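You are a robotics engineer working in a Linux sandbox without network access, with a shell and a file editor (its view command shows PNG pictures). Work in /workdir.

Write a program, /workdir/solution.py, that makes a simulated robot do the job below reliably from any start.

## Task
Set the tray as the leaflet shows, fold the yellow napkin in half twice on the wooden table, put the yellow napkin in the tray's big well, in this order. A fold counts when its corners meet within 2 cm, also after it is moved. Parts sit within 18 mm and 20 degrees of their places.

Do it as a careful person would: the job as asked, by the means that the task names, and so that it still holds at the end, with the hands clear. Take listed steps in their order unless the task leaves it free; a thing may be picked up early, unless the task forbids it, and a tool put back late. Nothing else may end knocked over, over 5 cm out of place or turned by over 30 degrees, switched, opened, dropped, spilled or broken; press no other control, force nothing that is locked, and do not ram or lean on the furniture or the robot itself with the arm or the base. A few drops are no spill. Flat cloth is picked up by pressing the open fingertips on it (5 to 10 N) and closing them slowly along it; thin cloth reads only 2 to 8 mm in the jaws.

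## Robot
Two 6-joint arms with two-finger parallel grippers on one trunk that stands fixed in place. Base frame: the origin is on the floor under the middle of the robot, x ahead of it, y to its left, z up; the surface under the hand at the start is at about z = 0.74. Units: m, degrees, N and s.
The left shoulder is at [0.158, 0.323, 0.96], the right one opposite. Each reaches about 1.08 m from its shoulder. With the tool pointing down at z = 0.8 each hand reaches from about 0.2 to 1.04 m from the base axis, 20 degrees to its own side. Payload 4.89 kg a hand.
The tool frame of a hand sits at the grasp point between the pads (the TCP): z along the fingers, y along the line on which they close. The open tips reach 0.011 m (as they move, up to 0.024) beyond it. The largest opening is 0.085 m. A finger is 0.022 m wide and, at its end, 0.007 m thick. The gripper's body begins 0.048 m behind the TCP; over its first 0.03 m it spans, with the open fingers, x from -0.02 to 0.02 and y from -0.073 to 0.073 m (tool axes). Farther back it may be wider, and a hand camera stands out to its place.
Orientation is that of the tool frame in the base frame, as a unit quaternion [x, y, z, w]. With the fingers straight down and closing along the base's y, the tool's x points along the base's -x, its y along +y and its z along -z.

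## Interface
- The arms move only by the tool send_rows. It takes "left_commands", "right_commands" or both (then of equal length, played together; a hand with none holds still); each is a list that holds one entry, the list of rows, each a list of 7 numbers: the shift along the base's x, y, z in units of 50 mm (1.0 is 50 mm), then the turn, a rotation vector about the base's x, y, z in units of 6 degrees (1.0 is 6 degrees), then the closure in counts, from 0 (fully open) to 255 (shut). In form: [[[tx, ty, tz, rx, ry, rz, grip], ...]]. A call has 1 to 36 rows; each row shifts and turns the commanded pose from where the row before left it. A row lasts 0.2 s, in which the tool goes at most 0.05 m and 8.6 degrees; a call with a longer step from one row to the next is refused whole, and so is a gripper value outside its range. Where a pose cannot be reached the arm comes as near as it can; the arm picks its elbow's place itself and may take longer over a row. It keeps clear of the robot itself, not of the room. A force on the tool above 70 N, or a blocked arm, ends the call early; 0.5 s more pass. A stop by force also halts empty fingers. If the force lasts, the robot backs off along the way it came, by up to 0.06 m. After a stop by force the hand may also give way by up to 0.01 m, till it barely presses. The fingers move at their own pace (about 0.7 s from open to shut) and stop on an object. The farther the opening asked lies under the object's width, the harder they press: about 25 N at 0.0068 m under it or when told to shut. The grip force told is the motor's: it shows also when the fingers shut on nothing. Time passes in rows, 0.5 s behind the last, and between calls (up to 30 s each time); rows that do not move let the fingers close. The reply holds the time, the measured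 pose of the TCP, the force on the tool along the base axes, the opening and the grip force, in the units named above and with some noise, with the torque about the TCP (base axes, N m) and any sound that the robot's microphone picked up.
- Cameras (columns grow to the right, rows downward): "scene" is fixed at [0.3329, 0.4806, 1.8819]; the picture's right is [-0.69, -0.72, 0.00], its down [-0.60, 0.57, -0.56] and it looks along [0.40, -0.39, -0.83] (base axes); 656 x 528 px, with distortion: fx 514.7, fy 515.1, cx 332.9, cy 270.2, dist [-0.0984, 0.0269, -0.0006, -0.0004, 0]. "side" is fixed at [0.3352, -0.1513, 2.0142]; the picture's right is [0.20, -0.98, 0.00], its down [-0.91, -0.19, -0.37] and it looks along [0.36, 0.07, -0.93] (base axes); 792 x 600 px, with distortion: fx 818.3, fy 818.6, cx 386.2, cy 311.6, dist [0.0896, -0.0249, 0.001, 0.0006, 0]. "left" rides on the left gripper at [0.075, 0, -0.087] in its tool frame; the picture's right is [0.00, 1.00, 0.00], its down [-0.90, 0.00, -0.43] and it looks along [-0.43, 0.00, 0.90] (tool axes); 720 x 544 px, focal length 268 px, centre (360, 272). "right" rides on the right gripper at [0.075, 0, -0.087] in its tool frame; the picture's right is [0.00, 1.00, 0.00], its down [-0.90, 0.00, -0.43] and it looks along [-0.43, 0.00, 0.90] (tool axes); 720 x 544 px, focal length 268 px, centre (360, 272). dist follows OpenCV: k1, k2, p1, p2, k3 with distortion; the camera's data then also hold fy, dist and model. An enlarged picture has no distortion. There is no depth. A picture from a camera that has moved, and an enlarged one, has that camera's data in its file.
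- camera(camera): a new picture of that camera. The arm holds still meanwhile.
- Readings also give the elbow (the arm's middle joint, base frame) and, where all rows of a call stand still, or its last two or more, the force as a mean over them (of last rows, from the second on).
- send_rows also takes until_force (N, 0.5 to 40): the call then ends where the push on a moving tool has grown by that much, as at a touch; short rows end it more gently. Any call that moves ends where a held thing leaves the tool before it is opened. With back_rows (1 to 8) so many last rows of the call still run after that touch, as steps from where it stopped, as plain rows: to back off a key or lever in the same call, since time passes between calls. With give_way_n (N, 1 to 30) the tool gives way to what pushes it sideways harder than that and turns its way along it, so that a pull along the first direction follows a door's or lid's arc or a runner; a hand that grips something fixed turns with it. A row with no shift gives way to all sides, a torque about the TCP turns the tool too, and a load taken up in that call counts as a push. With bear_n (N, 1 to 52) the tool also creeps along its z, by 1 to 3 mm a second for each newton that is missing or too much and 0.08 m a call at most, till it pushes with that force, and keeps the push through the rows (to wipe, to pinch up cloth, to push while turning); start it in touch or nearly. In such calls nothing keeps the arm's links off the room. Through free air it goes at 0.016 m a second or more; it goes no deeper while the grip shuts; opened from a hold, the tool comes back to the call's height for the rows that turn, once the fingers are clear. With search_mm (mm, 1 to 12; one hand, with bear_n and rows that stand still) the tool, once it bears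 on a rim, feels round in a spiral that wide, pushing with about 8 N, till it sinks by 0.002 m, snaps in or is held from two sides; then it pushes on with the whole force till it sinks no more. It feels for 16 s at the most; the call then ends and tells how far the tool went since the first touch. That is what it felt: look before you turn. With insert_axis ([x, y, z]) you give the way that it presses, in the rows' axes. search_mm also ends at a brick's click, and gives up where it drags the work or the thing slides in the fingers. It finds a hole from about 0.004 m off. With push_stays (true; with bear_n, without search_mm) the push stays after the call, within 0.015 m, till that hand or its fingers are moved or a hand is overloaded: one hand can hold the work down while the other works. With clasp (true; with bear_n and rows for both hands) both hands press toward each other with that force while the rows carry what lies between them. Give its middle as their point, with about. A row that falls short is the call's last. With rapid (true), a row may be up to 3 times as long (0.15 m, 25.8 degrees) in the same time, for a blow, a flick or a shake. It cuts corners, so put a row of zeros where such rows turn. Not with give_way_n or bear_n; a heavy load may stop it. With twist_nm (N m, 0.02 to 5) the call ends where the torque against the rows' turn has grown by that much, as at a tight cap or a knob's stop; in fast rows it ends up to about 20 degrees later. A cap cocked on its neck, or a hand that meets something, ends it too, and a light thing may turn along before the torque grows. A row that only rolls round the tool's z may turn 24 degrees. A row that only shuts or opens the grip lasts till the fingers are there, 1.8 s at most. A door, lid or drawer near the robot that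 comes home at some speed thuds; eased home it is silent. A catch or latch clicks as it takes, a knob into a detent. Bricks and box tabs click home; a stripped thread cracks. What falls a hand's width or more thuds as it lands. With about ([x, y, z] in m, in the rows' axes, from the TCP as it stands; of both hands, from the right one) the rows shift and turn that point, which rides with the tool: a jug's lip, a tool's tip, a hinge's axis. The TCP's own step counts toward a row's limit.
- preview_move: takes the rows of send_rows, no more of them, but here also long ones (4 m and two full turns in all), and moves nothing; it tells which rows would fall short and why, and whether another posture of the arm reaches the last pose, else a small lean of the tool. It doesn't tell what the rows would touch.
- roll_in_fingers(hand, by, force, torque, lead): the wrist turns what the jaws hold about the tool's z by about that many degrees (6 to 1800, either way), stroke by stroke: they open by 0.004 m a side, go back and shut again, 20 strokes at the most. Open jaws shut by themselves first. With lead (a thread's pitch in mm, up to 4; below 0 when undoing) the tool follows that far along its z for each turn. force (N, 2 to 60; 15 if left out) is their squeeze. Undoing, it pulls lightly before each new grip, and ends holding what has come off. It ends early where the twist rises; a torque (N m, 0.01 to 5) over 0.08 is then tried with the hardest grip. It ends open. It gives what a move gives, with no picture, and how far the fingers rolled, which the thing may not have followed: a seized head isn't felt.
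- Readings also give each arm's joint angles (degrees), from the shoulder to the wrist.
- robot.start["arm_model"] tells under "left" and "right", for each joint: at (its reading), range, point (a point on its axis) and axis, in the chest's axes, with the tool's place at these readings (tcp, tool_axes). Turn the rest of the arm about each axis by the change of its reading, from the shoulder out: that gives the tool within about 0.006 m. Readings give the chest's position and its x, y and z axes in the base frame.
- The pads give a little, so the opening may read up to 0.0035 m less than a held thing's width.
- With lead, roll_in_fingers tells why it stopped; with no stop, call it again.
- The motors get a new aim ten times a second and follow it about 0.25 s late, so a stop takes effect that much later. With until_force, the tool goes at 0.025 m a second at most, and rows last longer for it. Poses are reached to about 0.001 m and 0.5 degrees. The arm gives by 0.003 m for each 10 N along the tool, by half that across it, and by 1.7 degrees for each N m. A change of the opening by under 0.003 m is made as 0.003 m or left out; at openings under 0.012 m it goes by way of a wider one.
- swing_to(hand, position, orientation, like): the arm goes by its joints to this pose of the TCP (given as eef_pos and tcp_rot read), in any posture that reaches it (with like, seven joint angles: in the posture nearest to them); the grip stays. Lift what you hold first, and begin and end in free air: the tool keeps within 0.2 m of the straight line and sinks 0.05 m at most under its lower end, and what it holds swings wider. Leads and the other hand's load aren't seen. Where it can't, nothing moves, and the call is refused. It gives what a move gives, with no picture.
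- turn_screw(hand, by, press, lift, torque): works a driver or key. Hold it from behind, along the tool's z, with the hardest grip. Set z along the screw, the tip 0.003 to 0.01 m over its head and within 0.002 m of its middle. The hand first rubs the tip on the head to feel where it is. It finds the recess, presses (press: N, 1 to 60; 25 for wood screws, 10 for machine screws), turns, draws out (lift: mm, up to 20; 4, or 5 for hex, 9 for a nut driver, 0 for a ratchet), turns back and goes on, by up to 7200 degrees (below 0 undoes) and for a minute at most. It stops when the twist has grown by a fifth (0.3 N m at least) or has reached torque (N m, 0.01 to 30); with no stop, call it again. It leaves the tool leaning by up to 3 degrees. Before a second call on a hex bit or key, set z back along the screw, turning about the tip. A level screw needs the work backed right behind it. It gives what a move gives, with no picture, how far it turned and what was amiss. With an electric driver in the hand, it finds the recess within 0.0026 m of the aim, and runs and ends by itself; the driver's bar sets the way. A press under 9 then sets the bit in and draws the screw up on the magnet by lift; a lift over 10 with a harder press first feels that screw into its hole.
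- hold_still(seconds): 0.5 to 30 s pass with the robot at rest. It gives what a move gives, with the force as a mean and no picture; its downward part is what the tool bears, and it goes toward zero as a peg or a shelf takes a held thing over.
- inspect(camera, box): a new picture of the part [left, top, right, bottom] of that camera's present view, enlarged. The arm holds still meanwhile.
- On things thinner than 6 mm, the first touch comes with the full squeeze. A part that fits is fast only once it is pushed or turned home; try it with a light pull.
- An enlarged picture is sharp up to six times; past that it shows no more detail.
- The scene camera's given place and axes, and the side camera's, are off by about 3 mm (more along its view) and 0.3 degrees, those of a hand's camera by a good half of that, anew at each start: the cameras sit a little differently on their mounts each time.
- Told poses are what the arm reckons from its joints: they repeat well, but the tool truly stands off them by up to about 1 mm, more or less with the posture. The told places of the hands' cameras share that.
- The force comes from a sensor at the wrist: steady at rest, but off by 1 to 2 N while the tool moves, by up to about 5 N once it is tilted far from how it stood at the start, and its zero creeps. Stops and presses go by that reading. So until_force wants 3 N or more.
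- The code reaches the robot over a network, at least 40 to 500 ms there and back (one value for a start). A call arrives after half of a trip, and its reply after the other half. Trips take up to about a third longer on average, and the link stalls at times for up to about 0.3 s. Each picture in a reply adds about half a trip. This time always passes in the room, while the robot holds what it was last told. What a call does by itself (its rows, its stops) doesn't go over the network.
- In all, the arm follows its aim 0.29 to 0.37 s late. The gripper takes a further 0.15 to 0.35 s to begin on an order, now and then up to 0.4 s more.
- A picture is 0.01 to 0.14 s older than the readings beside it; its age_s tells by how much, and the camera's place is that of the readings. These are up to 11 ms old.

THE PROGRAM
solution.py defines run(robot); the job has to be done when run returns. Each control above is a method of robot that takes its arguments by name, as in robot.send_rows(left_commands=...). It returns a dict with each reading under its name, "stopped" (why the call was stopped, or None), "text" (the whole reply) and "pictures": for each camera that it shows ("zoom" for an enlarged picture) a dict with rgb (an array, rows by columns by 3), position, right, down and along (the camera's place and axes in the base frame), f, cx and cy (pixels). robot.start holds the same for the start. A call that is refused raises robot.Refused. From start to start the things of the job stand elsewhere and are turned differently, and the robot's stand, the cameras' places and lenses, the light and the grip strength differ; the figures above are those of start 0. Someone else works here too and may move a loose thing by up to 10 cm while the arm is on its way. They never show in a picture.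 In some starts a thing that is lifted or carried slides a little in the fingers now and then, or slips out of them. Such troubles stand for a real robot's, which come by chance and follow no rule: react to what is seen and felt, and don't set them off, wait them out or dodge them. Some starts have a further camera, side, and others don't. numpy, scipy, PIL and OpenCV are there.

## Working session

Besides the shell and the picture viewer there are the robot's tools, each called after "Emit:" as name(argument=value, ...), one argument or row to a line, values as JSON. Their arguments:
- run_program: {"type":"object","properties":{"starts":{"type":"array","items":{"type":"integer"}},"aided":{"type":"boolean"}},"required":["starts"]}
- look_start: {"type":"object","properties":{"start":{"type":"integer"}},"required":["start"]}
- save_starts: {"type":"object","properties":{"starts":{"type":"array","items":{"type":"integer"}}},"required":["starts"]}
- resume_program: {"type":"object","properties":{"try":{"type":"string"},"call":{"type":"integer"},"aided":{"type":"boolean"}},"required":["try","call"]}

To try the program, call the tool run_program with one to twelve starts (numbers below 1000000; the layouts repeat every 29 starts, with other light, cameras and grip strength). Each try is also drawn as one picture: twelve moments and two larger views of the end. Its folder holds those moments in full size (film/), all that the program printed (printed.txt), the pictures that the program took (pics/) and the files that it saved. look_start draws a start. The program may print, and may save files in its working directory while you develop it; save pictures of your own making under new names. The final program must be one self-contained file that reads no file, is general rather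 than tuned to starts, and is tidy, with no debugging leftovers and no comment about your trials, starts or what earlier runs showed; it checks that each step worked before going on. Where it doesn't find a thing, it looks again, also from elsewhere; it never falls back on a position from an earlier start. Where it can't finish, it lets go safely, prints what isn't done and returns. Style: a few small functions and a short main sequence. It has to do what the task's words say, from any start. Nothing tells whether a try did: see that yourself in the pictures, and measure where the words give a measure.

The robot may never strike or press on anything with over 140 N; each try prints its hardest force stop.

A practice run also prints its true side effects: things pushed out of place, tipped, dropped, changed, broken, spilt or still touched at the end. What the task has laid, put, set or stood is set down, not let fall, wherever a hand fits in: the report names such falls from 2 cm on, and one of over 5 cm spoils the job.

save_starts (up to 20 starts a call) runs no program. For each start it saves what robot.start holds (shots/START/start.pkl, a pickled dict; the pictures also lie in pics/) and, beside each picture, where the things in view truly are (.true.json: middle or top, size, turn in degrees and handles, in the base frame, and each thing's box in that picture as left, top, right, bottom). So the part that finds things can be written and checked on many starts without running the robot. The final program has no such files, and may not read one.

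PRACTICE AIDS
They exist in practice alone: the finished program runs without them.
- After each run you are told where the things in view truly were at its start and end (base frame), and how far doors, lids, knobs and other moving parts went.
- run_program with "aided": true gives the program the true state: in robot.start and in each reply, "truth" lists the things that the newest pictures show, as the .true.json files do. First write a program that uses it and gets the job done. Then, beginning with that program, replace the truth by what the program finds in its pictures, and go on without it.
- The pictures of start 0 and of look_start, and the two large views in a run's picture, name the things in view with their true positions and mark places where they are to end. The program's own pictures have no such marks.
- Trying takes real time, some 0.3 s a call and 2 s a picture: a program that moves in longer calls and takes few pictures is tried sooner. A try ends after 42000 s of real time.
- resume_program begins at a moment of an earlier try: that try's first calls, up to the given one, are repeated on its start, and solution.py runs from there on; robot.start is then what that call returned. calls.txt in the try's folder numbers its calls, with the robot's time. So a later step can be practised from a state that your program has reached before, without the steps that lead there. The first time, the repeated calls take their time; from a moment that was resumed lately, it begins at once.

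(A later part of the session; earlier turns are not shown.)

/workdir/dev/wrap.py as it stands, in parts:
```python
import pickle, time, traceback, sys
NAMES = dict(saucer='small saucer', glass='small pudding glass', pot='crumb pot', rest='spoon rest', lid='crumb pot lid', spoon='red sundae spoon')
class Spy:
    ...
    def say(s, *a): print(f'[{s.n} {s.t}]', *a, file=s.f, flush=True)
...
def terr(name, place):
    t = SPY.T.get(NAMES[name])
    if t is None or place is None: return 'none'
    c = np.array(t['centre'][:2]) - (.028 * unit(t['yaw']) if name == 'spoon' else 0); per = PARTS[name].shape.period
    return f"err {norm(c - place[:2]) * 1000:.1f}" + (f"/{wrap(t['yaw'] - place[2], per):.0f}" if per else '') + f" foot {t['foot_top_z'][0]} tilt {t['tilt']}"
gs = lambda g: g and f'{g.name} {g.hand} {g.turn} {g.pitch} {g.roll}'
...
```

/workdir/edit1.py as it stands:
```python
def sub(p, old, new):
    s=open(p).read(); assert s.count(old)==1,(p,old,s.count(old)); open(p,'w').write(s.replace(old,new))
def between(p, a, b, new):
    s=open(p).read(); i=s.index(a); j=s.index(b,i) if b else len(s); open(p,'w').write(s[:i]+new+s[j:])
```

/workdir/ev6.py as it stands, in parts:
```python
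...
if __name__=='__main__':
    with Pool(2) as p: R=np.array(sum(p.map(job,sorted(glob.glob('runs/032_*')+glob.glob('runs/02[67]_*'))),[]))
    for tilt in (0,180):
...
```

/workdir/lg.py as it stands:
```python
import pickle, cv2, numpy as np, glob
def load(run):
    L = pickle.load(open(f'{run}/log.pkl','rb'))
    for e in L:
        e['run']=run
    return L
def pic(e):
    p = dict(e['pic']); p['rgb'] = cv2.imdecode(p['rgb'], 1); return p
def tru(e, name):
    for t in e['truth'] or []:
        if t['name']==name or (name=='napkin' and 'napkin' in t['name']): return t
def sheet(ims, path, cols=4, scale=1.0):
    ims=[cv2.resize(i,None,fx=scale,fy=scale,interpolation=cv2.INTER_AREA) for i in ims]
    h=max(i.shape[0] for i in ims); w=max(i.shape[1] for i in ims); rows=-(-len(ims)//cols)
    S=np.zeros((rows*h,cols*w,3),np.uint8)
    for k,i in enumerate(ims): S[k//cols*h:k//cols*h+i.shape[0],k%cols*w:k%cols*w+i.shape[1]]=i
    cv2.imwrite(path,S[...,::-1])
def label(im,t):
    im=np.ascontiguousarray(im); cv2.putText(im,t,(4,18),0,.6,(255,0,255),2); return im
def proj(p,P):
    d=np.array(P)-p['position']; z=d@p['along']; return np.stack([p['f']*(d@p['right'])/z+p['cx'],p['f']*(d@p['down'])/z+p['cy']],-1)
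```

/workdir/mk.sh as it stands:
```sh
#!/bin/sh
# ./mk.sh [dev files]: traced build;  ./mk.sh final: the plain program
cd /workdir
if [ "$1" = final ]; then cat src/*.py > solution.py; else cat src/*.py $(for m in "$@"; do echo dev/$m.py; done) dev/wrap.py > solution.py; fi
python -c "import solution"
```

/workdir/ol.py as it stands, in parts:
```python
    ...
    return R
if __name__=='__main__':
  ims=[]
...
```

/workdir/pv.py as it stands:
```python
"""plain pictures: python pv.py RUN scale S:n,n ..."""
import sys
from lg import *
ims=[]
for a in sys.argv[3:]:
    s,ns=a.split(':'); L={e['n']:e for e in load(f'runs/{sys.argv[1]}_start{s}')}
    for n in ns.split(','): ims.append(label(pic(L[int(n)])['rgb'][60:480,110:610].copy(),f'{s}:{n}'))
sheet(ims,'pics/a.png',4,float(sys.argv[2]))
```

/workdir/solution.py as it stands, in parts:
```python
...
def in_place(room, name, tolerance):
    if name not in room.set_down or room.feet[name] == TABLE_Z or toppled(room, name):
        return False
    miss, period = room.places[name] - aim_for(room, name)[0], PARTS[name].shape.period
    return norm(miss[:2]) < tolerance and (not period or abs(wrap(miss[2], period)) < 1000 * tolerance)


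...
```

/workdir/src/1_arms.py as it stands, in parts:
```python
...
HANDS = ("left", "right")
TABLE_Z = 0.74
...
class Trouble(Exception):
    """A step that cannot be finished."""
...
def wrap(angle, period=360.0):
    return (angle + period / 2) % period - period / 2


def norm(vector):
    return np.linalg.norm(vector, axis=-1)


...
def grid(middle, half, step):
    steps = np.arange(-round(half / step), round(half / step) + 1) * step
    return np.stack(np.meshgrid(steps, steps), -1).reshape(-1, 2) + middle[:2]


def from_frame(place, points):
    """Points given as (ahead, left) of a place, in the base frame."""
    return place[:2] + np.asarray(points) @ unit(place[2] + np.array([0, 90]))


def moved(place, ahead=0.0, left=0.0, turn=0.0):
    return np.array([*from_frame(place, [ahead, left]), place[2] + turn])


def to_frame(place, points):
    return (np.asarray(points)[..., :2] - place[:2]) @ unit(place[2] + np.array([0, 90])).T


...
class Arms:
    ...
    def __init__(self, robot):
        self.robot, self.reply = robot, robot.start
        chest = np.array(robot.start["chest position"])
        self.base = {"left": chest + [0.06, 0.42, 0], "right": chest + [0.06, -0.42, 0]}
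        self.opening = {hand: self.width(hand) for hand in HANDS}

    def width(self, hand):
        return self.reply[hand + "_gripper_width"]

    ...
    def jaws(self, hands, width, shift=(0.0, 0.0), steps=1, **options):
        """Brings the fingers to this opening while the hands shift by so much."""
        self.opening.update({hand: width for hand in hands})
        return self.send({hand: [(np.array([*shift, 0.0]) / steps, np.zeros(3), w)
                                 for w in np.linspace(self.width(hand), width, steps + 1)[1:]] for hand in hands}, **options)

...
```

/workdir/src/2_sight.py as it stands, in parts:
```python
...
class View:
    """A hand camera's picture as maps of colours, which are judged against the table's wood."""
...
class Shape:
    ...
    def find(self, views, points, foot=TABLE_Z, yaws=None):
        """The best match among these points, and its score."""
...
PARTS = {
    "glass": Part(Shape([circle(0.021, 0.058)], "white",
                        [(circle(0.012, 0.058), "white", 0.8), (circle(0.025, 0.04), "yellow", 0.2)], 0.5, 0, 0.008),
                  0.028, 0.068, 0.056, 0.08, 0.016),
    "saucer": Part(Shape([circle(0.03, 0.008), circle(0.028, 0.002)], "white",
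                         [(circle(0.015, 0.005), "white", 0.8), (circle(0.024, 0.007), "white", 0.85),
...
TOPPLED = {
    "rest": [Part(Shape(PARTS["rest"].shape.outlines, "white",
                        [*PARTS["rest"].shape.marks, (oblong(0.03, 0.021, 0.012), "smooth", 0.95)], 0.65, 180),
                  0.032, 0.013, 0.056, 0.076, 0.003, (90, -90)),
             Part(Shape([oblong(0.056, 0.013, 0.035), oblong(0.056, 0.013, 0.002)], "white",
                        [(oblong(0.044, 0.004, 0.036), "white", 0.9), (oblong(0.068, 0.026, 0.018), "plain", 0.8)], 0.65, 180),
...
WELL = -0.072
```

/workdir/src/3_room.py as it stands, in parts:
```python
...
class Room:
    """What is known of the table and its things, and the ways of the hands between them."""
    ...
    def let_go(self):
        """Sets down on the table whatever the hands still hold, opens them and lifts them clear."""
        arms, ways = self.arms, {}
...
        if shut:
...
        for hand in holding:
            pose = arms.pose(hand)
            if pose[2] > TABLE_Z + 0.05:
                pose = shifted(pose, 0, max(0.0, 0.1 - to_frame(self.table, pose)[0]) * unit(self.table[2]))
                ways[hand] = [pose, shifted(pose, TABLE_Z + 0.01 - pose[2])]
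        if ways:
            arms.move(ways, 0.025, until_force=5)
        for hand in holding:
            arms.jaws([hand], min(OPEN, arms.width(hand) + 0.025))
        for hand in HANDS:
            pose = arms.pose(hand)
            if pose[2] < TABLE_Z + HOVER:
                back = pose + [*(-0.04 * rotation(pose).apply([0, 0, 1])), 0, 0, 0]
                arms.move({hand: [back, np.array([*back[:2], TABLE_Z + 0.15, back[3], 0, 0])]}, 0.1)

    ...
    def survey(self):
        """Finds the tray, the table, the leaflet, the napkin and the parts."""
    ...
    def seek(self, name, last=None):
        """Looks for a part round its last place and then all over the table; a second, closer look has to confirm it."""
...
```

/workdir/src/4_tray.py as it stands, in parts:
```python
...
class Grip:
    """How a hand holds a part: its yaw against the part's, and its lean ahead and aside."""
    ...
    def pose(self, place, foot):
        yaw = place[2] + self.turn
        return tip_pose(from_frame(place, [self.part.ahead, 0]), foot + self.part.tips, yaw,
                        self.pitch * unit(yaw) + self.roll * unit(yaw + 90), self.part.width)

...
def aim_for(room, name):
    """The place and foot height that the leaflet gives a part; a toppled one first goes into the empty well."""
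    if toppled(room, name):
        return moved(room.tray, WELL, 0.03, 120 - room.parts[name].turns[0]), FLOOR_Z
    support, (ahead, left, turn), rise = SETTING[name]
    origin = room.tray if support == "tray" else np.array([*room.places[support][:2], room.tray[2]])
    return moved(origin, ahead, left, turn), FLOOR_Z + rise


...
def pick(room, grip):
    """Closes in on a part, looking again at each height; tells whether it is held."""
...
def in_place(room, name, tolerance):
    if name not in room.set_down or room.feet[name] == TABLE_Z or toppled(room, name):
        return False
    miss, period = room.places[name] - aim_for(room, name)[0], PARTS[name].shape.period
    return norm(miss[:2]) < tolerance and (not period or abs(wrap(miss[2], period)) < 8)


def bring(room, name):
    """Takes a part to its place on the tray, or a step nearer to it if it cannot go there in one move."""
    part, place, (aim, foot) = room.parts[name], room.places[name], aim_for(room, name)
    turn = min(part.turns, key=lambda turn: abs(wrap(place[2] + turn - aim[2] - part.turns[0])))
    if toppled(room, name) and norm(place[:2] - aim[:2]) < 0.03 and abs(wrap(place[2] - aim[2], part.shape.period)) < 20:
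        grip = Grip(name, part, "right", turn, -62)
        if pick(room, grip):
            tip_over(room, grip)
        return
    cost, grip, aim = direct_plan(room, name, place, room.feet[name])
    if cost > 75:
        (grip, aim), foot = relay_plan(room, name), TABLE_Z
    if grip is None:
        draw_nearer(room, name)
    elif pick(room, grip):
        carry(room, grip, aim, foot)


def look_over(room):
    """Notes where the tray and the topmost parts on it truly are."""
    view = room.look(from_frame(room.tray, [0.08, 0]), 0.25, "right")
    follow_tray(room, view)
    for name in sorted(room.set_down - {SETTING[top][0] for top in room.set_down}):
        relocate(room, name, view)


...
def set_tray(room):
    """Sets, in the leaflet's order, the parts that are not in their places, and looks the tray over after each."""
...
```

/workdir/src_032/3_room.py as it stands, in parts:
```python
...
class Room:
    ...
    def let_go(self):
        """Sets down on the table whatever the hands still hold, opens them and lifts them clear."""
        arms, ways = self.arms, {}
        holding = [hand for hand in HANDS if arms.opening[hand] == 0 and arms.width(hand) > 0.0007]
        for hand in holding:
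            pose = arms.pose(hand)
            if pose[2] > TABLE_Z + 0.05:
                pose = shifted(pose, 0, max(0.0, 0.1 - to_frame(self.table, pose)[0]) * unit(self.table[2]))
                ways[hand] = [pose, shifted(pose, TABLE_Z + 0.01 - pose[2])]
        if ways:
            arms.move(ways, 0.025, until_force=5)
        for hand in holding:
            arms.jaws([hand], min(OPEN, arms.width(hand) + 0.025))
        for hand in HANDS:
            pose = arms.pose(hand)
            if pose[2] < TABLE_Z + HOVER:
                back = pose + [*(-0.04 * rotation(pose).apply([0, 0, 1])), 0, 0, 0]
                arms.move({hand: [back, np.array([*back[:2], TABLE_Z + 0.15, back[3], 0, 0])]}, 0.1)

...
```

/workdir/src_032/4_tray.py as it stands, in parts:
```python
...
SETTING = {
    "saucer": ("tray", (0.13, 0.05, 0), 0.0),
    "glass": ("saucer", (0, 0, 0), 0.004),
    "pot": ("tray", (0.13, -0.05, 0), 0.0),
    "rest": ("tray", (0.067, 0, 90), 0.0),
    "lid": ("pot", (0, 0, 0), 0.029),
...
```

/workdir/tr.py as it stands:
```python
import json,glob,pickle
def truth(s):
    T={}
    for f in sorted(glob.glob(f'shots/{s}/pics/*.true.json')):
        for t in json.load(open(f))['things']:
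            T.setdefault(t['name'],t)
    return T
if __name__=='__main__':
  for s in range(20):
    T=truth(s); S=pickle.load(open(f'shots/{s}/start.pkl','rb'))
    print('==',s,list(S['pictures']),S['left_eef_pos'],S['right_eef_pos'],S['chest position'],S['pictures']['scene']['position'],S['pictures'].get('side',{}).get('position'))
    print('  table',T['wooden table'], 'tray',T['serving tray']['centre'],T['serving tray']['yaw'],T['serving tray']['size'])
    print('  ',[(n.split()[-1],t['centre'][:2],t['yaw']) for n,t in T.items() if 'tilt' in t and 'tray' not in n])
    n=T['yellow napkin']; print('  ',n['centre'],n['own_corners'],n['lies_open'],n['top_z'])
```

```bash
cd /workdir; python - <<'E'
from edit1 import *
p='src/4_tray.py'
sub(p,"abs(wrap(miss[2], period)) < 1000 * tolerance)","abs(wrap(miss[2], period)) < 8)")
sub('src/3_room.py','''        holding = [hand for hand in HANDS if arms.opening[hand] == 0 and arms.width(hand) > 0.0007]
''','''        shut = [hand for hand in HANDS if arms.opening[hand] == 0]
        if shut:
            arms.jaws(shut, 0.0)
        holding = [hand for hand in shut if arms.width(hand) > 0.0007]
''')
E
cat > ev7.py <<'E'
from ol import *
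import glob
from multiprocessing import Pool
def job(d):
    out=[]
    for e in load(d):
      for name,tn,cover in (('rest','spoon rest','red sundae spoon'),('lid','crumb pot lid','crumb pot')):
        t=tru(e,tn); s=tru(e,cover)
        if not t or e['cam'] not in HANDS or t['foot_top_z'][0]>.75 or (name=='rest' and s and norm(np.array(s['centre'][:2])-t['centre'][:2])<.05): continue
        p=pic(e); c=np.array(t['centre']); uv=proj(p,c); dist=norm(c-p['position'])
        if not(250<uv[0]<470 and 150<uv[1]<290) or not .19<dist<.42 or (t['tilt']==0 and e['n']%3): continue
        v=View(p); foot=max(.74,t['foot_top_z'][0]) if t['tilt'] in (0,180) else (.745 if name=='lid' else .74)
        sc=[P.shape.find([v],grid(c,.012,.003),foot)[1] for P in [PARTS[name],*TOPPLED[name]]]
        out.append((name,round(t['tilt']/10)*10,dist,sc))
    return out
if __name__=='__main__':
    with Pool(2) as p: R=sum(p.map(job,sorted(glob.glob('runs/032_*')+glob.glob('runs/02[67]_*'))),[])
    for name in ('rest','lid'):
      for tilt in sorted({r[1] for r in R if r[0]==name}):
        for lo,hi in ((.17,.29),(.29,.45)):
            r=np.array([r[3] for r in R if r[:2]==(name,tilt) and lo<r[2]<=hi])
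            if len(r): print(name,tilt,lo,len(r),'min',r.min(0).round(2),'med',np.median(r,0).round(2),'max',r.max(0).round(2),'diff to upright',(r-r[:,:1]).min(0).round(2)[1:],(r-r[:,:1]).max(0).round(2)[1:])
E
python ev7.py
```

```text
rest 0 0.17 39 min [0.54 0.17 0.4 ] med [0.87 0.29 0.5 ] max [1.   0.58 0.78] diff to upright [-0.73 -0.5 ] [-0.15  0.24]
rest 0 0.29 5 min [0.86 0.17 0.49] med [0.9 0.2 0.5] max [1.   0.22 0.54] diff to upright [-0.8 -0.5] [-0.63 -0.36]
rest 90 0.29 1 min [0.03 0.01 0.78] med [0.03 0.01 0.78] max [0.03 0.01 0.78] diff to upright [-0.02  0.75] [-0.02  0.75]
rest 180 0.17 4 min [0.67 0.67 0.5 ] med [0.94 0.94 0.53] max [0.98 0.98 0.54] diff to upright [ 0.   -0.47] [ 0.   -0.13]
lid 0 0.17 13 min [0.91 0.45] med [0.99 0.59] max [1.   0.63] diff to upright [-0.53] [-0.34]
lid 0 0.29 2 min [0.96 0.61] med [0.98 0.74] max [1.   0.87] diff to upright [-0.39] [-0.09]
lid 140 0.17 2 min [0.37 0.59] med [0.38 0.6 ] max [0.38 0.61] diff to upright [0.21] [0.23]
lid 140 0.29 3 min [0.4  0.55] med [0.41 0.55] max [0.54 0.67] diff to upright [0.12] [0.15]
```

```bash
cd /workdir; cat > dev/m7.py <<'E'

from dataclasses import replace
_toppled, _set_part, _tip, FORCE, TIPS = toppled, set_part, tip_over, [0], []
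def toppled(room, name): return FORCE[0] or _toppled(room, name)
def tip_over(room, grip):
    TIPS.append(grip.name)
    try: _tip(room, grip)
    finally: SPY.say('tipped', grip.name, SPY.T[NAMES[grip.name]]['tilt'], to_frame(room.tray, SPY.T[NAMES[grip.name]]['centre']).round(3))
def set_part(room, name):
    if name not in TIPS:
        FORCE[0] = 1
        for _ in range(8):
            if TIPS.count(name) >= {'rest': 2, 'lid': 1}.get(name, 0): break
            if name == 'lid' and room.feet[name] > TABLE_Z:
                room.parts[name] = replace(PARTS[name], width=.054, opening=.076, tips=.001, turns=(0, 180), height=.012)
                room.places[name][2] = room.tray[2] + 120
            elif name == 'lid': pass
            bring(room, name)
        FORCE[0] = 0
    _set_part(room, name)
def run(robot):
    room = Room(robot); room.survey(); set_tray(room)
E
./mk.sh m7
```

```text
(no output)
```

Emit:
run_program(
  starts=[4,18],
  aided=true,
)

```text
start 4: the program ran to its end; ended at 3280 s after 2476 calls; force stops 0; side effects: none; picture: runs/033_start4/film.png
truly, at the start (base frame, m): small saucer middle [0.75, 0.114, 0.745], turned 153.0 degrees; small pudding glass middle [0.817, 0.305, 0.774], turned -179.0 degrees; crumb pot middle [0.672, 0.355, 0.757], turned -62.0 degrees; spoon rest middle [0.747, 0.244, 0.746], turned 94.0 degrees; crumb pot lid middle [0.909, 0.115, 0.753], turned -86.0 degrees; red sundae spoon middle [0.955, 0.341, 0.746], turned 177.0 degrees; yellow napkin middle [0.818, -0.127, 0.756], its own corners [[0.832, -0.088, 0.741], [0.908, -0.124, 0.743], [0.854, -0.219, 0.741], [0.683, -0.064, 0.741]], 36% lying open; wooden table top [0.897, -0.095, 0.74], turned -90.0 degrees; tray's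 big well top [0.753, -0.42, 0.745], turned -90.0 degrees; serving tray middle [0.825, -0.42, 0.749], turned -90.0 degrees
truly, at the end (base frame, m): small saucer middle [0.957, -0.37, 0.749], turned 107.0 degrees; small pudding glass middle [0.958, -0.371, 0.783], turned 123.0 degrees; crumb pot middle [0.959, -0.468, 0.762], turned -92.0 degrees; spoon rest middle [0.892, -0.42, 0.751], turned 90.0 degrees; crumb pot lid middle [0.75, -0.39, 0.758], turned -127.0 degrees; red sundae spoon middle [0.955, 0.341, 0.746], turned 177.0 degrees; yellow napkin middle [0.818, -0.127, 0.756], its own corners [[0.832, -0.088, 0.741], [0.908, -0.124, 0.743], [0.854, -0.219, 0.741], [0.683, -0.064, 0.741]], 36% lying open; wooden table top [0.897, -0.095, 0.74], turned -90.0 degrees; tray's big well top [0.753, -0.42, 0.745], turned -90.0 degrees; serving tray middle [0.825, -0.42, 0.749], turned -90.0 degrees
solution.py:34: RuntimeWarning: invalid value encountered in scalar remainder
  return (angle + period / 2) % period - period / 2
CRASH  1286, in run
    room = Room(robot); room.survey(); set_tray(room)
                                       ~~~~~~~~^^^^^^
  File "solution.py", line 883, in set_tray
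    raise Trouble(f"the {astray[0]} could not be brought to its place")
<run_path>.Trouble: the lid could not be brought to its place

start 18: the program ran to its end; ended at 4126 s after 2450 calls; force stops 0; side effects: none; picture: runs/033_start18/film.png
truly, at the start (base frame, m): small saucer middle [0.725, -0.439, 0.745], turned 110.0 degrees; small pudding glass middle [0.668, -0.271, 0.774], turned -52.0 degrees; crumb pot middle [0.945, -0.251, 0.757], turned 146.0 degrees; spoon rest middle [0.861, -0.292, 0.746], turned -54.0 degrees; crumb pot lid middle [0.794, -0.34, 0.753], turned -59.0 degrees; red sundae spoon middle [1.009, -0.395, 0.746], turned -149.0 degrees; yellow napkin middle [0.54, -0.515, 0.758], its own corners [[0.575, -0.52, 0.741], [0.569, -0.601, 0.768], [0.479, -0.566, 0.741], [0.556, -0.389, 0.744]], 30% lying open; wooden table top [0.674, -0.595, 0.74], turned -135.0 degrees; tray's big well top [0.342, -0.723, 0.745], turned -135.0 degrees; serving tray middle [0.393, -0.774, 0.749], turned -135.0 degrees; tray leaflet middle [0.865, -0.676, 0.873], turned -136.0 degrees
truly, at the end (base frame, m): small saucer middle [0.518, -0.83, 0.749], turned 64.0 degrees; small pudding glass middle [0.518, -0.829, 0.783], turned -112.0 degrees; crumb pot middle [0.447, -0.902, 0.762], turned 57.0 degrees; spoon rest middle [0.437, -0.821, 0.751], turned -135.0 degrees; crumb pot lid middle [0.359, -0.7, 0.758], turned -43.0 degrees; red sundae spoon middle [1.009, -0.395, 0.746], turned -149.0 degrees; yellow napkin middle [0.54, -0.515, 0.758], its own corners [[0.575, -0.52, 0.741], [0.569, -0.601, 0.768], [0.479, -0.566, 0.741], [0.556, -0.389, 0.744]], 30% lying open; wooden table top [0.674, -0.595, 0.74],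 turned -135.0 degrees; tray's big well top [0.342, -0.724, 0.745], turned -135.0 degrees; serving tray middle [0.393, -0.775, 0.749], turned -135.0 degrees
solution.py:34: RuntimeWarning: invalid value encountered in scalar remainder
  return (angle + period / 2) % period - period / 2
CRASH  1286, in run
    room = Room(robot); room.survey(); set_tray(room)
                                       ~~~~~~~~^^^^^^
  File "solution.py", line 883, in set_tray
    raise Trouble(f"the {astray[0]} could not be brought to its place")
<run_path>.Trouble: the lid could not be brought to its place
```

```bash
cd /workdir; for s in 4 18; do grep 'tipped\|seek\|STOP\|RETRY\|carry [rl]\|pick [rl]' runs/033_start$s/trace.txt | cut -c1-130 | head -24; echo; grep -c tipped runs/033_start$s/trace.txt; done
```

```text
[93 158.7] pick rest right -90 20 0 True width 0.056
[102 173.6] carry rest to [0.751, -0.391, 30.0] 0.745 true [0.752, -0.392, 0.751] tilt 0
[109 187.2] pick rest right 90 -62 0.0 True width 0.056
[117 210.4] seek rest state 2 foot 0.745 err 0.7/0 foot 0.745 tilt 90
[117 210.4] tipped rest 90 [-0.073  0.03 ]
[124 223.6] pick rest right 90 -62 0.0 True width 0.056
[132 246.8] seek rest state 1 foot 0.745 err 0.3/0 foot 0.745 tilt 180
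[132 246.8] tipped rest 180 [-0.073  0.029]
[139 259.5] pick rest right 90 -62 0.0 True width 0.056
[147 282.9] seek rest state 2 foot 0.745 err 1.6/-1 foot 0.745 tilt 90
[147 282.9] tipped rest 90 [-0.076  0.031]
[154 295.7] pick rest right 90 -62 0.0 True width 0.056
[162 319.5] seek rest state 0 foot 0.745 err 1.2/1 foot 0.745 tilt 0
[162 319.5] tipped rest 0 [-0.077  0.031]
[169 329.4] pick rest right -90 0 0 True width 0.056
[178 341.6] carry rest to [0.89, -0.421, 90.0] 0.745 true [0.892, -0.42, 0.751] tilt 0
[188 357.3] pick lid left 345 0 0 True width 0.014
[197 369.2] carry lid to [0.708, 0.102, 353.852] 0.74 true [0.708, 0.103, 0.753] tilt 0
[205 383.6] pick lid right 45 0 0 True width 0.014
[214 397.5] carry lid to [0.751, -0.391, 315.0] 0.745 true [0.751, -0.39, 0.758] tilt 0
[221 407.4] pick lid right 180 0 0 True width 0.0535
[230 419.6] carry lid to [0.751, -0.391, 180.0] 0.745 true [0.751, -0.39, 0.758] tilt 0
[237 428.6] pick lid right 180 0 0 True width 0.0527
[246 441.1] carry lid to [0.751, -0.391, 180.0] 0.745 true [0.751, -0.39, 0.758] tilt 0

4
[69 141.8] pick rest right -90 0 0 True width 0.0561
[78 159.7] carry rest to [0.36, -0.701, 345.158] 0.745 true [0.352, -0.7, 0.751] tilt 0
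[85 176.8] pick rest right 90 -62 0.0 True width 0.0561
[93 201.5] seek rest state 2 foot 0.745 err 1.0/-1 foot 0.745 tilt 90
[93 201.5] tipped rest 90 [-0.077  0.027]
[100 218.1] pick rest right -90 -62 0.0 True width 0.0561
[108 244.3] seek rest state 1 foot 0.745 err 1.7/-1 foot 0.745 tilt 180
[108 244.3] tipped rest 180 [-0.075  0.028]
[115 260.4] pick rest right -90 -62 0.0 True width 0.0561
[123 285.4] seek rest state 2 foot 0.745 err 1.2/0 foot 0.745 tilt 90
[123 285.4] tipped rest 90 [-0.076  0.03 ]
[130 301.7] pick rest right -90 -62 0.0 True width 0.0561
[138 327.6] seek rest state 0 foot 0.745 err 1.2/1 foot 0.745 tilt 0
[138 327.6] tipped rest 0 [-0.074  0.029]
[145 340.9] pick rest right 90 0 0 True width 0.0561
[154 355.7] carry rest to [0.437, -0.82, 585.158] 0.745 true [0.437, -0.821, 0.751] tilt 0
[163 373.0] pick lid right 0 0 0 True width 0.0136
[172 390.2] carry lid to [0.36, -0.701, 675.158] 0.745 true [0.36, -0.701, 0.758] tilt 0
[179 403.2] pick lid right 180 0 0 True width 0.0537
[188 418.3] carry lid to [0.36, -0.701, 495.158] 0.745 true [0.358, -0.7, 0.758] tilt 0
[195 430.7] pick lid right 180 0 0 True width 0.0537
[204 446.1] carry lid to [0.36, -0.701, 495.158] 0.745 true [0.358, -0.699, 0.758] tilt 0
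[211 458.4] pick lid right 180 0 0 True width 0.0528
[220 473.3] carry lid to [0.36, -0.701, 495.158] 0.745 true [0.36, -0.701, 0.758] tilt 0

4
```

```bash
cd /workdir; python - <<'E'
from edit1 import *
p='src/4_tray.py'
between(p,'def set_part',None,'''def set_part(room, name):
    """Goes on with a part till it is seen in its place, or till it has been lost and found again."""
    for _ in range(9):
        if name not in room.places:
            room.seek(name)
        try:
            bring(room, name)
        except Trouble as trouble:
            print("Trying again:", trouble)
            last = min((room.arms.pose(hand) for hand in HANDS), key=lambda pose: pose[2])
            room.let_go()
            room.seek(name, last)
            return
        if in_place(room, name, 0.009):
            return
    raise Trouble(f"the {name} could not be brought to its place")


def set_tray(room):
    """Sets, in the leaflet's order, the parts that are not in their places, and looks the tray over after each."""
    for _ in range(len(SETTING) + 8):
        if room.set_down:
            look_over(room)
        astray = [name for name in SETTING if not in_place(room, name, 0.014)]
        if not astray:
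            return
        set_part(room, astray[0])
    raise Trouble(f"the {astray[0]} would not stay in its place")
''')
E
cat > dev/m7.py <<'E'

from dataclasses import replace
_toppled, _tip, FORCE, TIPS = toppled, tip_over, [0], []
def toppled(room, name): return FORCE[0] or _toppled(room, name)
def tip_over(room, grip):
    TIPS.append(grip.name)
    try: _tip(room, grip)
    finally: SPY.say('tipped', grip.name, SPY.T[NAMES[grip.name]]['tilt'], to_frame(room.tray, SPY.T[NAMES[grip.name]]['centre']).round(3))
def force(room, name, part):
    FORCE[0] = 1
    for _ in range(3):
        if norm(room.places[name][:2] - aim_for(room, name)[0][:2]) > .03: bring(room, name)
    FORCE[0] = 0
    room.parts[name] = part; room.places[name][2] = room.tray[2] + 120
    g = Grip(name, part, 'right', 0, -62)
    if pick(room, g): tip_over(room, g)
def run(robot):
    room = Room(robot); room.survey()
    for k in range(3):
        force(room, 'lid', replace(PARTS['lid'], width=.054, opening=.076, tips=.001, turns=(0, 180), height=.012))
        for _ in range(4):
            if toppled(room, 'lid'): bring(room, 'lid')
        if toppled(room, 'lid'): return
    SETTING['lid'] = ('tray', (.13, -.05, 0), 0.); bring(room, 'lid')
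    for k in range(4): force(room, 'saucer', replace(PARTS['saucer'], tips=.001))
E
./mk.sh m7
```

```text
(no output)
```

Emit:
run_program(
  starts=[18],
  aided=true,
)

```text
start 18: the program ran to its end; ended at 125 s after 59 calls; force stops 0; side effects: none; picture: runs/034_start18/film.png
truly, at the start (base frame, m): small saucer middle [0.725, -0.439, 0.745], turned 110.0 degrees; small pudding glass middle [0.668, -0.271, 0.774], turned -52.0 degrees; crumb pot middle [0.945, -0.251, 0.757], turned 146.0 degrees; spoon rest middle [0.861, -0.292, 0.746], turned -54.0 degrees; crumb pot lid middle [0.794, -0.34, 0.753], turned -59.0 degrees; red sundae spoon middle [1.009, -0.395, 0.746], turned -149.0 degrees; yellow napkin middle [0.54, -0.515, 0.758], its own corners [[0.575, -0.52, 0.741], [0.569, -0.601, 0.768], [0.479, -0.566, 0.741], [0.556, -0.389, 0.744]], 30% lying open; wooden table top [0.674, -0.595, 0.74], turned -135.0 degrees; tray's big well top [0.342, -0.723, 0.745], turned -135.0 degrees; serving tray middle [0.393, -0.774, 0.749], turned -135.0 degrees; tray leaflet middle [0.865, -0.676, 0.873], turned -136.0 degrees
truly, at the end (base frame, m): small saucer middle [0.725, -0.439, 0.745], turned 110.0 degrees; small pudding glass middle [0.668, -0.271, 0.774], turned -52.0 degrees; crumb pot middle [0.945, -0.251, 0.757], turned 146.0 degrees; spoon rest middle [0.861, -0.292, 0.746], turned -54.0 degrees; crumb pot lid middle [0.361, -0.697, 0.758], turned -127.0 degrees; red sundae spoon middle [1.009, -0.395, 0.746], turned -149.0 degrees; yellow napkin middle [0.54, -0.515, 0.758], its own corners [[0.575, -0.52, 0.741], [0.569, -0.601, 0.768], [0.479, -0.566, 0.741], [0.556, -0.389, 0.744]], 30% lying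 open; wooden table top [0.674, -0.595, 0.74], turned -135.0 degrees; tray's big well top [0.342, -0.723, 0.745], turned -135.0 degrees; serving tray middle [0.393, -0.774, 0.749], turned -135.0 degrees
CRASH .go({hand: [shifted(arms.pose(hand), 0.02), shifted(grip.pose(planned, foot), HOVER)]}, 0.12)
    ~~~~~~~^^^^^^^^^^^^^^^^^^^^^^^^^^^^^^^^^^^^^^^^^^^^^^^^^^^^^^^^^^^^^^^^^^^^^^^^^^^^^^^^^^^^^^^^^^
  File "solution.py", line 189, in go
    raise Trouble(stopped)
<run_path>.Trouble: the arm fell short
```

```bash
cd /workdir; cut -c1-200 runs/034_start18/trace.txt | grep -v '^  ' | tail -22; tail -8 runs/034_start18/calls.txt | cut -c1-200; python pv.py 034 .7 18:41,43,45,47,49,51,53,55 2>&1 | tail -1; python - <<'E'
from lg import *
L=load('runs/034_start18'); print([(e['n'],e['tag'].split('<')[0]) for e in L][-10:])
sheet([label(pic(e)['rgb'][60:480,110:610].copy(),str(e['n'])) for e in L[-8:]],'pics/a.png',4,.7)
E
```

```text
[24 49.8] carry lid to [0.36, -0.701, 675.097] 0.745 true [0.36, -0.702, 0.758] tilt 0
[26 57.0] sighted lid err 2.3 foot 0.745 tilt 0 shift 2.7 score 0.72 foot 0.745
[28 59.6] sighted lid err 1.9 foot 0.745 tilt 0 shift 0.7 score 0.60 foot 0.745
[30 62.3] sighted lid err 2.5 foot 0.745 tilt 0 shift 0.7 score 0.64 foot 0.745
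[31 65.2] pick lid right 0 -62 0.0 True width 0.0539
[39 85.7] seek lid state 1 foot 0.745 err 3.7 foot 0.729 tilt 141
[39 85.7] tipped lid 141 [-0.061  0.012]
[41 89.7] sighted lid err 6.6 foot 0.729 tilt 141 shift 3.2 score 0.97 foot 0.745
[43 92.1] sighted lid err 6.6 foot 0.729 tilt 141 shift 0.0 score 0.98 foot 0.745
[45 95.7] sighted lid err 5.8 foot 0.729 tilt 141 shift 2.0 score 0.91 foot 0.745
[46 99.2] pick lid right 0 0 0 True width 0.0532
[49 106.7] sighted lid err 4.8 foot 0.828 tilt 140 shift 1.9 score 0.85 foot 0.844
[52 113.1] seat [-0.   0.5 -0.3]
[55 117.0] sighted lid err 5.1 foot 0.73 tilt 141 shift 1.4 score 0.91 foot 0.745
[55 117.0] carry lid to [0.36, -0.701, 435.097] 0.745 true [0.361, -0.697, 0.758] tilt 141
[57 121.1] sighted lid err 2.9 foot 0.73 tilt 141 shift 2.4 score 0.68 foot 0.745
[58 123.5] right hand out of reach, approached as far as the arm can: row 3 (row 3: the arm would meet the robot's body; short by 0.019 m and 1.0 degrees)
[59 124.7] right hand out of reach, approached as far as the arm can: row 1 (row 1: the arm would meet the robot's body; short by 0.016 m and 0.0 degrees)
[59 124.7] Traceback (most recent call last):
<run_path>.Trouble: the arm fell short

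[59 124.7] real 321
52 113.1 s send_rows
53 115.0 s send_rows
54 117.0 s send_rows
55 117.4 s camera
56 121.1 s send_rows
57 121.6 s camera
58 123.5 s send_rows
59 124.7 s send_rows
KeyError: 47
[(28, 'pick'), (30, 'pick'), (37, 'look'), (39, 'look'), (41, 'pick'), (43, 'pick'), (45, 'pick'), (49, 'carry'), (55, 'carry'), (57, 'pick')]
```

View /workdir/pics/a.png

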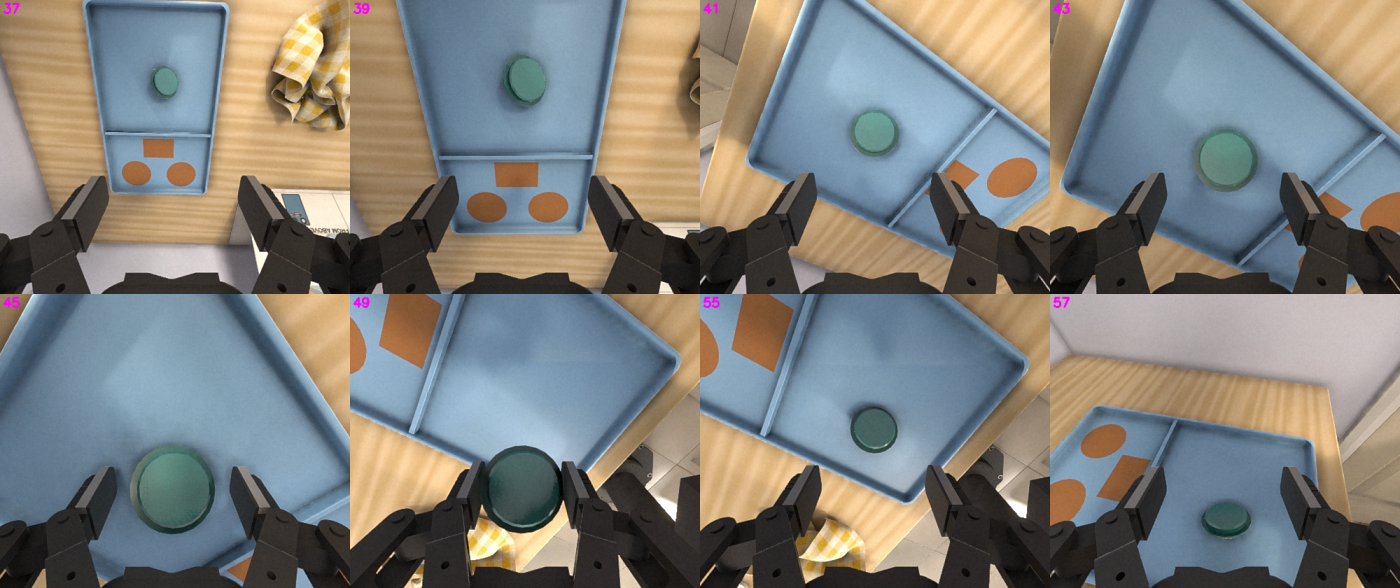

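```bash
cd /workdir; python - <<'E'
from edit1 import *
p='src/4_tray.py'
sub(p,"moved(room.tray, WELL, 0.03, 120 - room.parts[name].turns[0])","moved(room.tray, WELL, 0.04, 100 - room.parts[name].turns[0])")
sub(p,"part.shape.period)) < 20:","part.shape.period)) < 15:")
p='dev/m7.py'
sub(p,"room.tray[2] + 120","room.tray[2] + 100")
sub(p,'''    for k in range(3):
        force(''','''    room.seek('lid', from_frame(room.tray, [WELL, 0]))
    for k in range(3):
        if k: force(''')
E
./mk.sh m7
```

```text
(no output)
```

Emit:
resume_program(
  try="runs/034_start18",
  call=39,
  aided=true,
)

```text
start 18: the program ran to its end; ended at 341 s after 127 calls; force stops 0; side effects: none; picture: runs/035_start18/film.png
truly, at the start (base frame, m): small saucer middle [0.725, -0.439, 0.745], turned 110.0 degrees; small pudding glass middle [0.668, -0.271, 0.774], turned -52.0 degrees; crumb pot middle [0.945, -0.251, 0.757], turned 146.0 degrees; spoon rest middle [0.861, -0.292, 0.746], turned -54.0 degrees; crumb pot lid middle [0.794, -0.34, 0.753], turned -59.0 degrees; red sundae spoon middle [1.009, -0.395, 0.746], turned -149.0 degrees; yellow napkin middle [0.54, -0.515, 0.758], its own corners [[0.575, -0.52, 0.741], [0.569, -0.601, 0.768], [0.479, -0.566, 0.741], [0.556, -0.389, 0.744]], 30% lying open; wooden table top [0.674, -0.595, 0.74], turned -135.0 degrees; tray's big well top [0.342, -0.723, 0.745], turned -135.0 degrees; serving tray middle [0.393, -0.774, 0.749], turned -135.0 degrees; tray leaflet middle [0.865, -0.676, 0.873], turned -136.0 degrees
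truly, at the end (base frame, m): small saucer middle [0.725, -0.439, 0.745], turned 110.0 degrees; small pudding glass middle [0.668, -0.271, 0.774], turned -52.0 degrees; crumb pot middle [0.945, -0.251, 0.757], turned 146.0 degrees; spoon rest middle [0.861, -0.292, 0.746], turned -54.0 degrees; crumb pot lid middle [0.358, -0.719, 0.758], turned 71.0 degrees; red sundae spoon middle [1.009, -0.395, 0.746], turned -149.0 degrees; yellow napkin middle [0.54, -0.515, 0.758], its own corners [[0.575, -0.52, 0.741], [0.569, -0.601, 0.768], [0.479, -0.566, 0.741], [0.556, -0.389, 0.744]], 30% lying open; wooden table top [0.674, -0.595, 0.74], turned -135.0 degrees; tray's big well top [0.342, -0.723, 0.745], turned -135.0 degrees; serving tray middle [0.393, -0.774, 0.749], turned -135.0 degrees
```

```bash
cd /workdir; cut -c1-130 runs/035_start18/trace.txt | grep -v '^  \|sighted' | tail -32; python - <<'E'
from lg import *
L=load('runs/035_start18')
sheet([label(pic(e)['rgb'][120:440,200:520].copy(),f"{e['n']} {e['tag'][:5]} {tru(e,'crumb pot lid')['tilt'] if tru(e,'crumb pot lid') else ''}") for e in L[4:22]],'pics/a.png',6,.8)
E
```

```text
[7 98.0] survey tray [  0.39   -0.773 315.267] table [-0.215  0.314] 0.7 leaflet [0.174 0.399] glass err 2.3 saucer err 1.2 pot er
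[11 110.9] seek lid state 1 foot 0.745 err 4.4 foot 0.729 tilt 141
[18 124.3] pick lid right 0 0 0 True width 0.0528
[24 138.3] seat [-0.2 -0.   0.3]
[27 141.8] carry lid to [0.367, -0.694, 415.267] 0.745 true [0.37, -0.69, 0.758] tilt 141
[34 154.8] pick lid right 0 -62 0.0 True width 0.0532
[42 174.8] seek lid state 0 foot 0.745 err 1.4 foot 0.745 tilt 0
[42 174.8] tipped lid 0 [-0.069  0.037]
[49 189.9] pick lid right 0 -62 0.0 True width 0.0528
[57 210.4] seek lid state 1 foot 0.745 err 4.2 foot 0.726 tilt 141
[57 210.4] tipped lid 141 [-0.065  0.019]
[64 223.7] pick lid right 0 0 0 True width 0.0537
[70 237.8] seat [-0.7  0.4 -0.2]
[73 241.7] carry lid to [0.367, -0.694, 415.267] 0.745 true [0.367, -0.689, 0.758] tilt 141
[80 254.7] pick lid right 0 -62 0.0 True width 0.0532
[88 275.0] seek lid state 0 foot 0.745 err 1.7 foot 0.745 tilt 0
[88 275.0] tipped lid 0 [-0.073  0.035]
[95 289.8] pick lid right 0 -62 0.0 True width 0.0539
[103 310.3] seek lid state 1 foot 0.745 err 1.8 foot 0.724 tilt 141
[103 310.3] tipped lid 141 [-0.061  0.016]
[109 318.8] pick lid right 0 0 0 False width 0.0763
[115 326.1] pick lid right 0 0 0 False width 0.0763
[121 332.9] pick lid right 0 0 0 False width 0.0763
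[127 339.8] pick lid right 0 0 0 False width 0.0763
[127 339.8] real 608
```

View /workdir/pics/a.png

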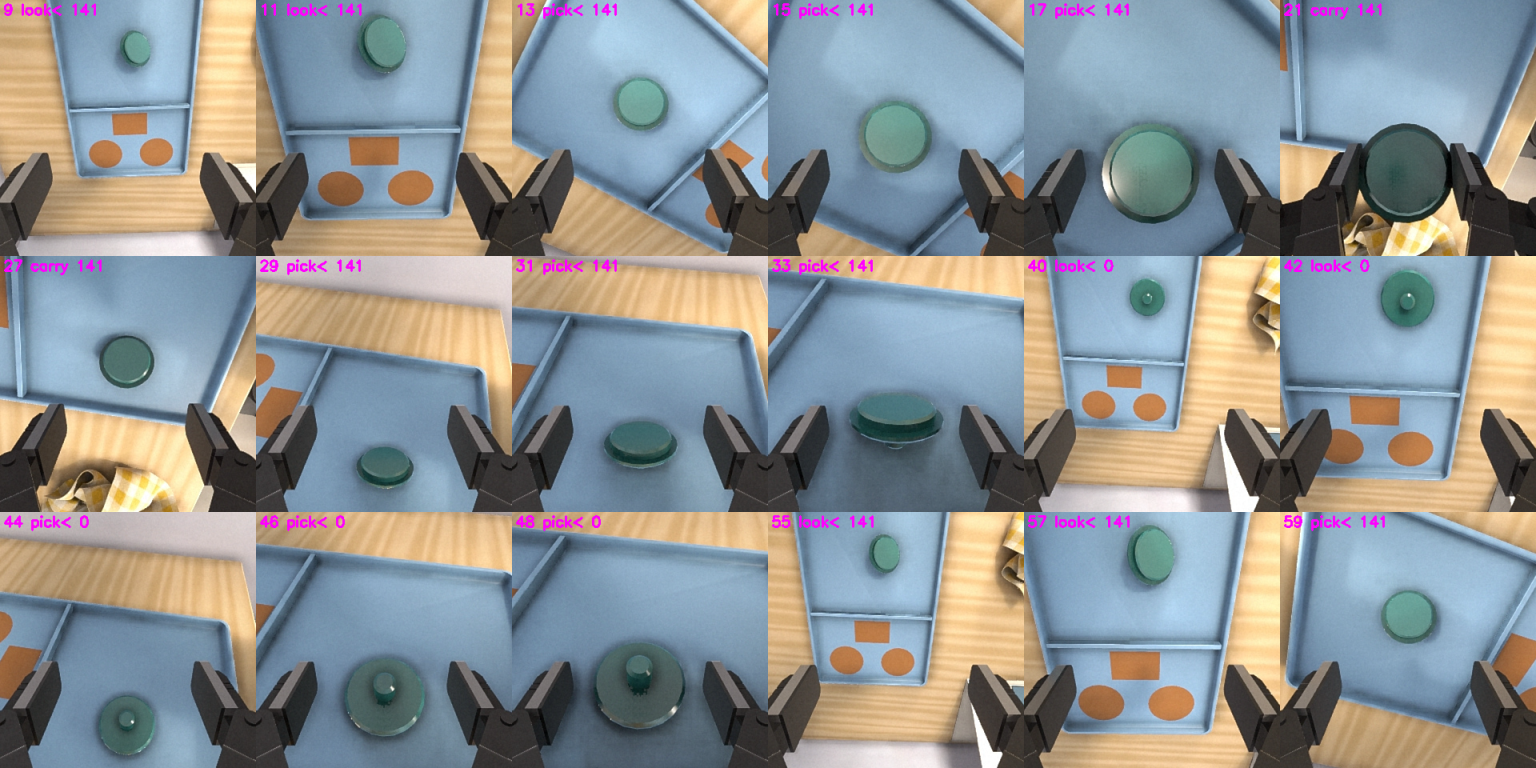

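```bash
cd /workdir; cut -c1-130 runs/035_start18/trace.txt | sed -n '/^\[103/,$p' | head -12; python - <<'E'
from ol import *
L={e['n']:e for e in load('runs/035_start18')}
sh=TOPPLED['lid'][0].shape
for n in (101,103,105,107,109):
    if n in L:
        v=View(pic(L[n])); t=tru(L[n],'crumb pot lid'); c=np.array(t['centre'])
        print(n,[(y,round(sh.find([v],grid(c,.012,.003),.745,np.array([y*1.]))[1],2)) for y in range(0,360,30)], sh.find([v],grid(c,.012,.003),.745))
E
```

```text
[103 310.3] seek lid state 1 foot 0.745 err 1.8 foot 0.724 tilt 141
[103 310.3] tipped lid 141 [-0.061  0.016]
[105 314.1] sighted lid err 5.9 foot 0.724 tilt 141 shift 7.0 score 0.22 foot 0.745
[107 316.4] sighted lid none shift 0.0 score 0.19 foot 0.745
[109 318.8] sighted lid err 4.6 foot 0.724 tilt 141 shift 1.4 score 0.24 foot 0.745
[109 318.8] pick lid right 0 0 0 False width 0.0763
[111 321.4] sighted lid err 6.2 foot 0.724 tilt 141 shift 1.7 score 0.25 foot 0.745
[113 323.7] sighted lid none shift 0.0 score 0.20 foot 0.745
[115 326.1] sighted lid err 9.5 foot 0.724 tilt 141 shift 3.4 score 0.27 foot 0.745
[115 326.1] pick lid right 0 0 0 False width 0.0763
[117 328.2] sighted lid err 10.2 foot 0.724 tilt 141 shift 1.1 score 0.30 foot 0.745
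[119 330.7] sighted lid none shift 0.0 score 0.20 foot 0.745
101 [(0, np.float64(0.99)), (30, np.float64(0.97)), (60, np.float64(0.57)), (90, np.float64(0.38)), (120, np.float64(0.39)), (150, np.float64(0.54)), (180, np.float64(0.89)), (210, np.float64(0.92)), (240, np.float64(0.85)), (270, np.float64(0.5)), (300, np.float64(0.5)), (330, np.float64(0.92))] (array([ 0.358     , -0.7175    ,  0.90140683]), np.float64(0.9869987347296306))
103 [(0, np.float64(0.95)), (30, np.float64(0.95)), (60, np.float64(0.45)), (90, np.float64(0.34)), (120, np.float64(0.32)), (150, np.float64(0.43)), (180, np.float64(0.89)), (210, np.float64(0.89)), (240, np.float64(0.64)), (270, np.float64(0.37)), (300, np.float64(0.36)), (330, np.float64(0.64))] (array([ 0.35725   , -0.71825   , 10.45070341]), np.float64(0.9487622199313981))
105 [(0, np.float64(0.26)), (30, np.float64(0.27)), (60, np.float64(0.24)), (90, np.float64(0.17)), (120, np.float64(0.26)), (150, np.float64(0.29)), (180, np.float64(0.6)), (210, np.float64(0.6)), (240, np.float64(0.45)), (270, np.float64(0.34)), (300, np.float64(0.2)), (330, np.float64(0.22))] (array([  0.3595    ,  -0.719     , 206.81690114]), np.float64(0.597810685634613))
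107 [(0, np.float64(0.17)), (30, np.float64(0.2)), (60, np.float64(0.18)), (90, np.float64(0.19)), (120, np.float64(0.2)), (150, np.float64(0.32)), (180, np.float64(0.58)), (210, np.float64(0.58)), (240, np.float64(0.38)), (270, np.float64(0.26)), (300, np.float64(0.18)), (330, np.float64(0.17))] (array([  0.361     ,  -0.719     , 202.04225285]), np.float64(0.5794627751622882))
109 [(0, np.float64(0.26)), (30, np.float64(0.26)), (60, np.float64(0.23)), (90, np.float64(0.17)), (120, np.float64(0.27)), (150, np.float64(0.36)), (180, np.float64(0.61)), (210, np.float64(0.62)), (240, np.float64(0.45)), (270, np.float64(0.32)), (300, np.float64(0.2)), (330, np.float64(0.24))] (array([  0.36025   ,  -0.719     , 205.22535171]), np.float64(0.6177069693803787))
```

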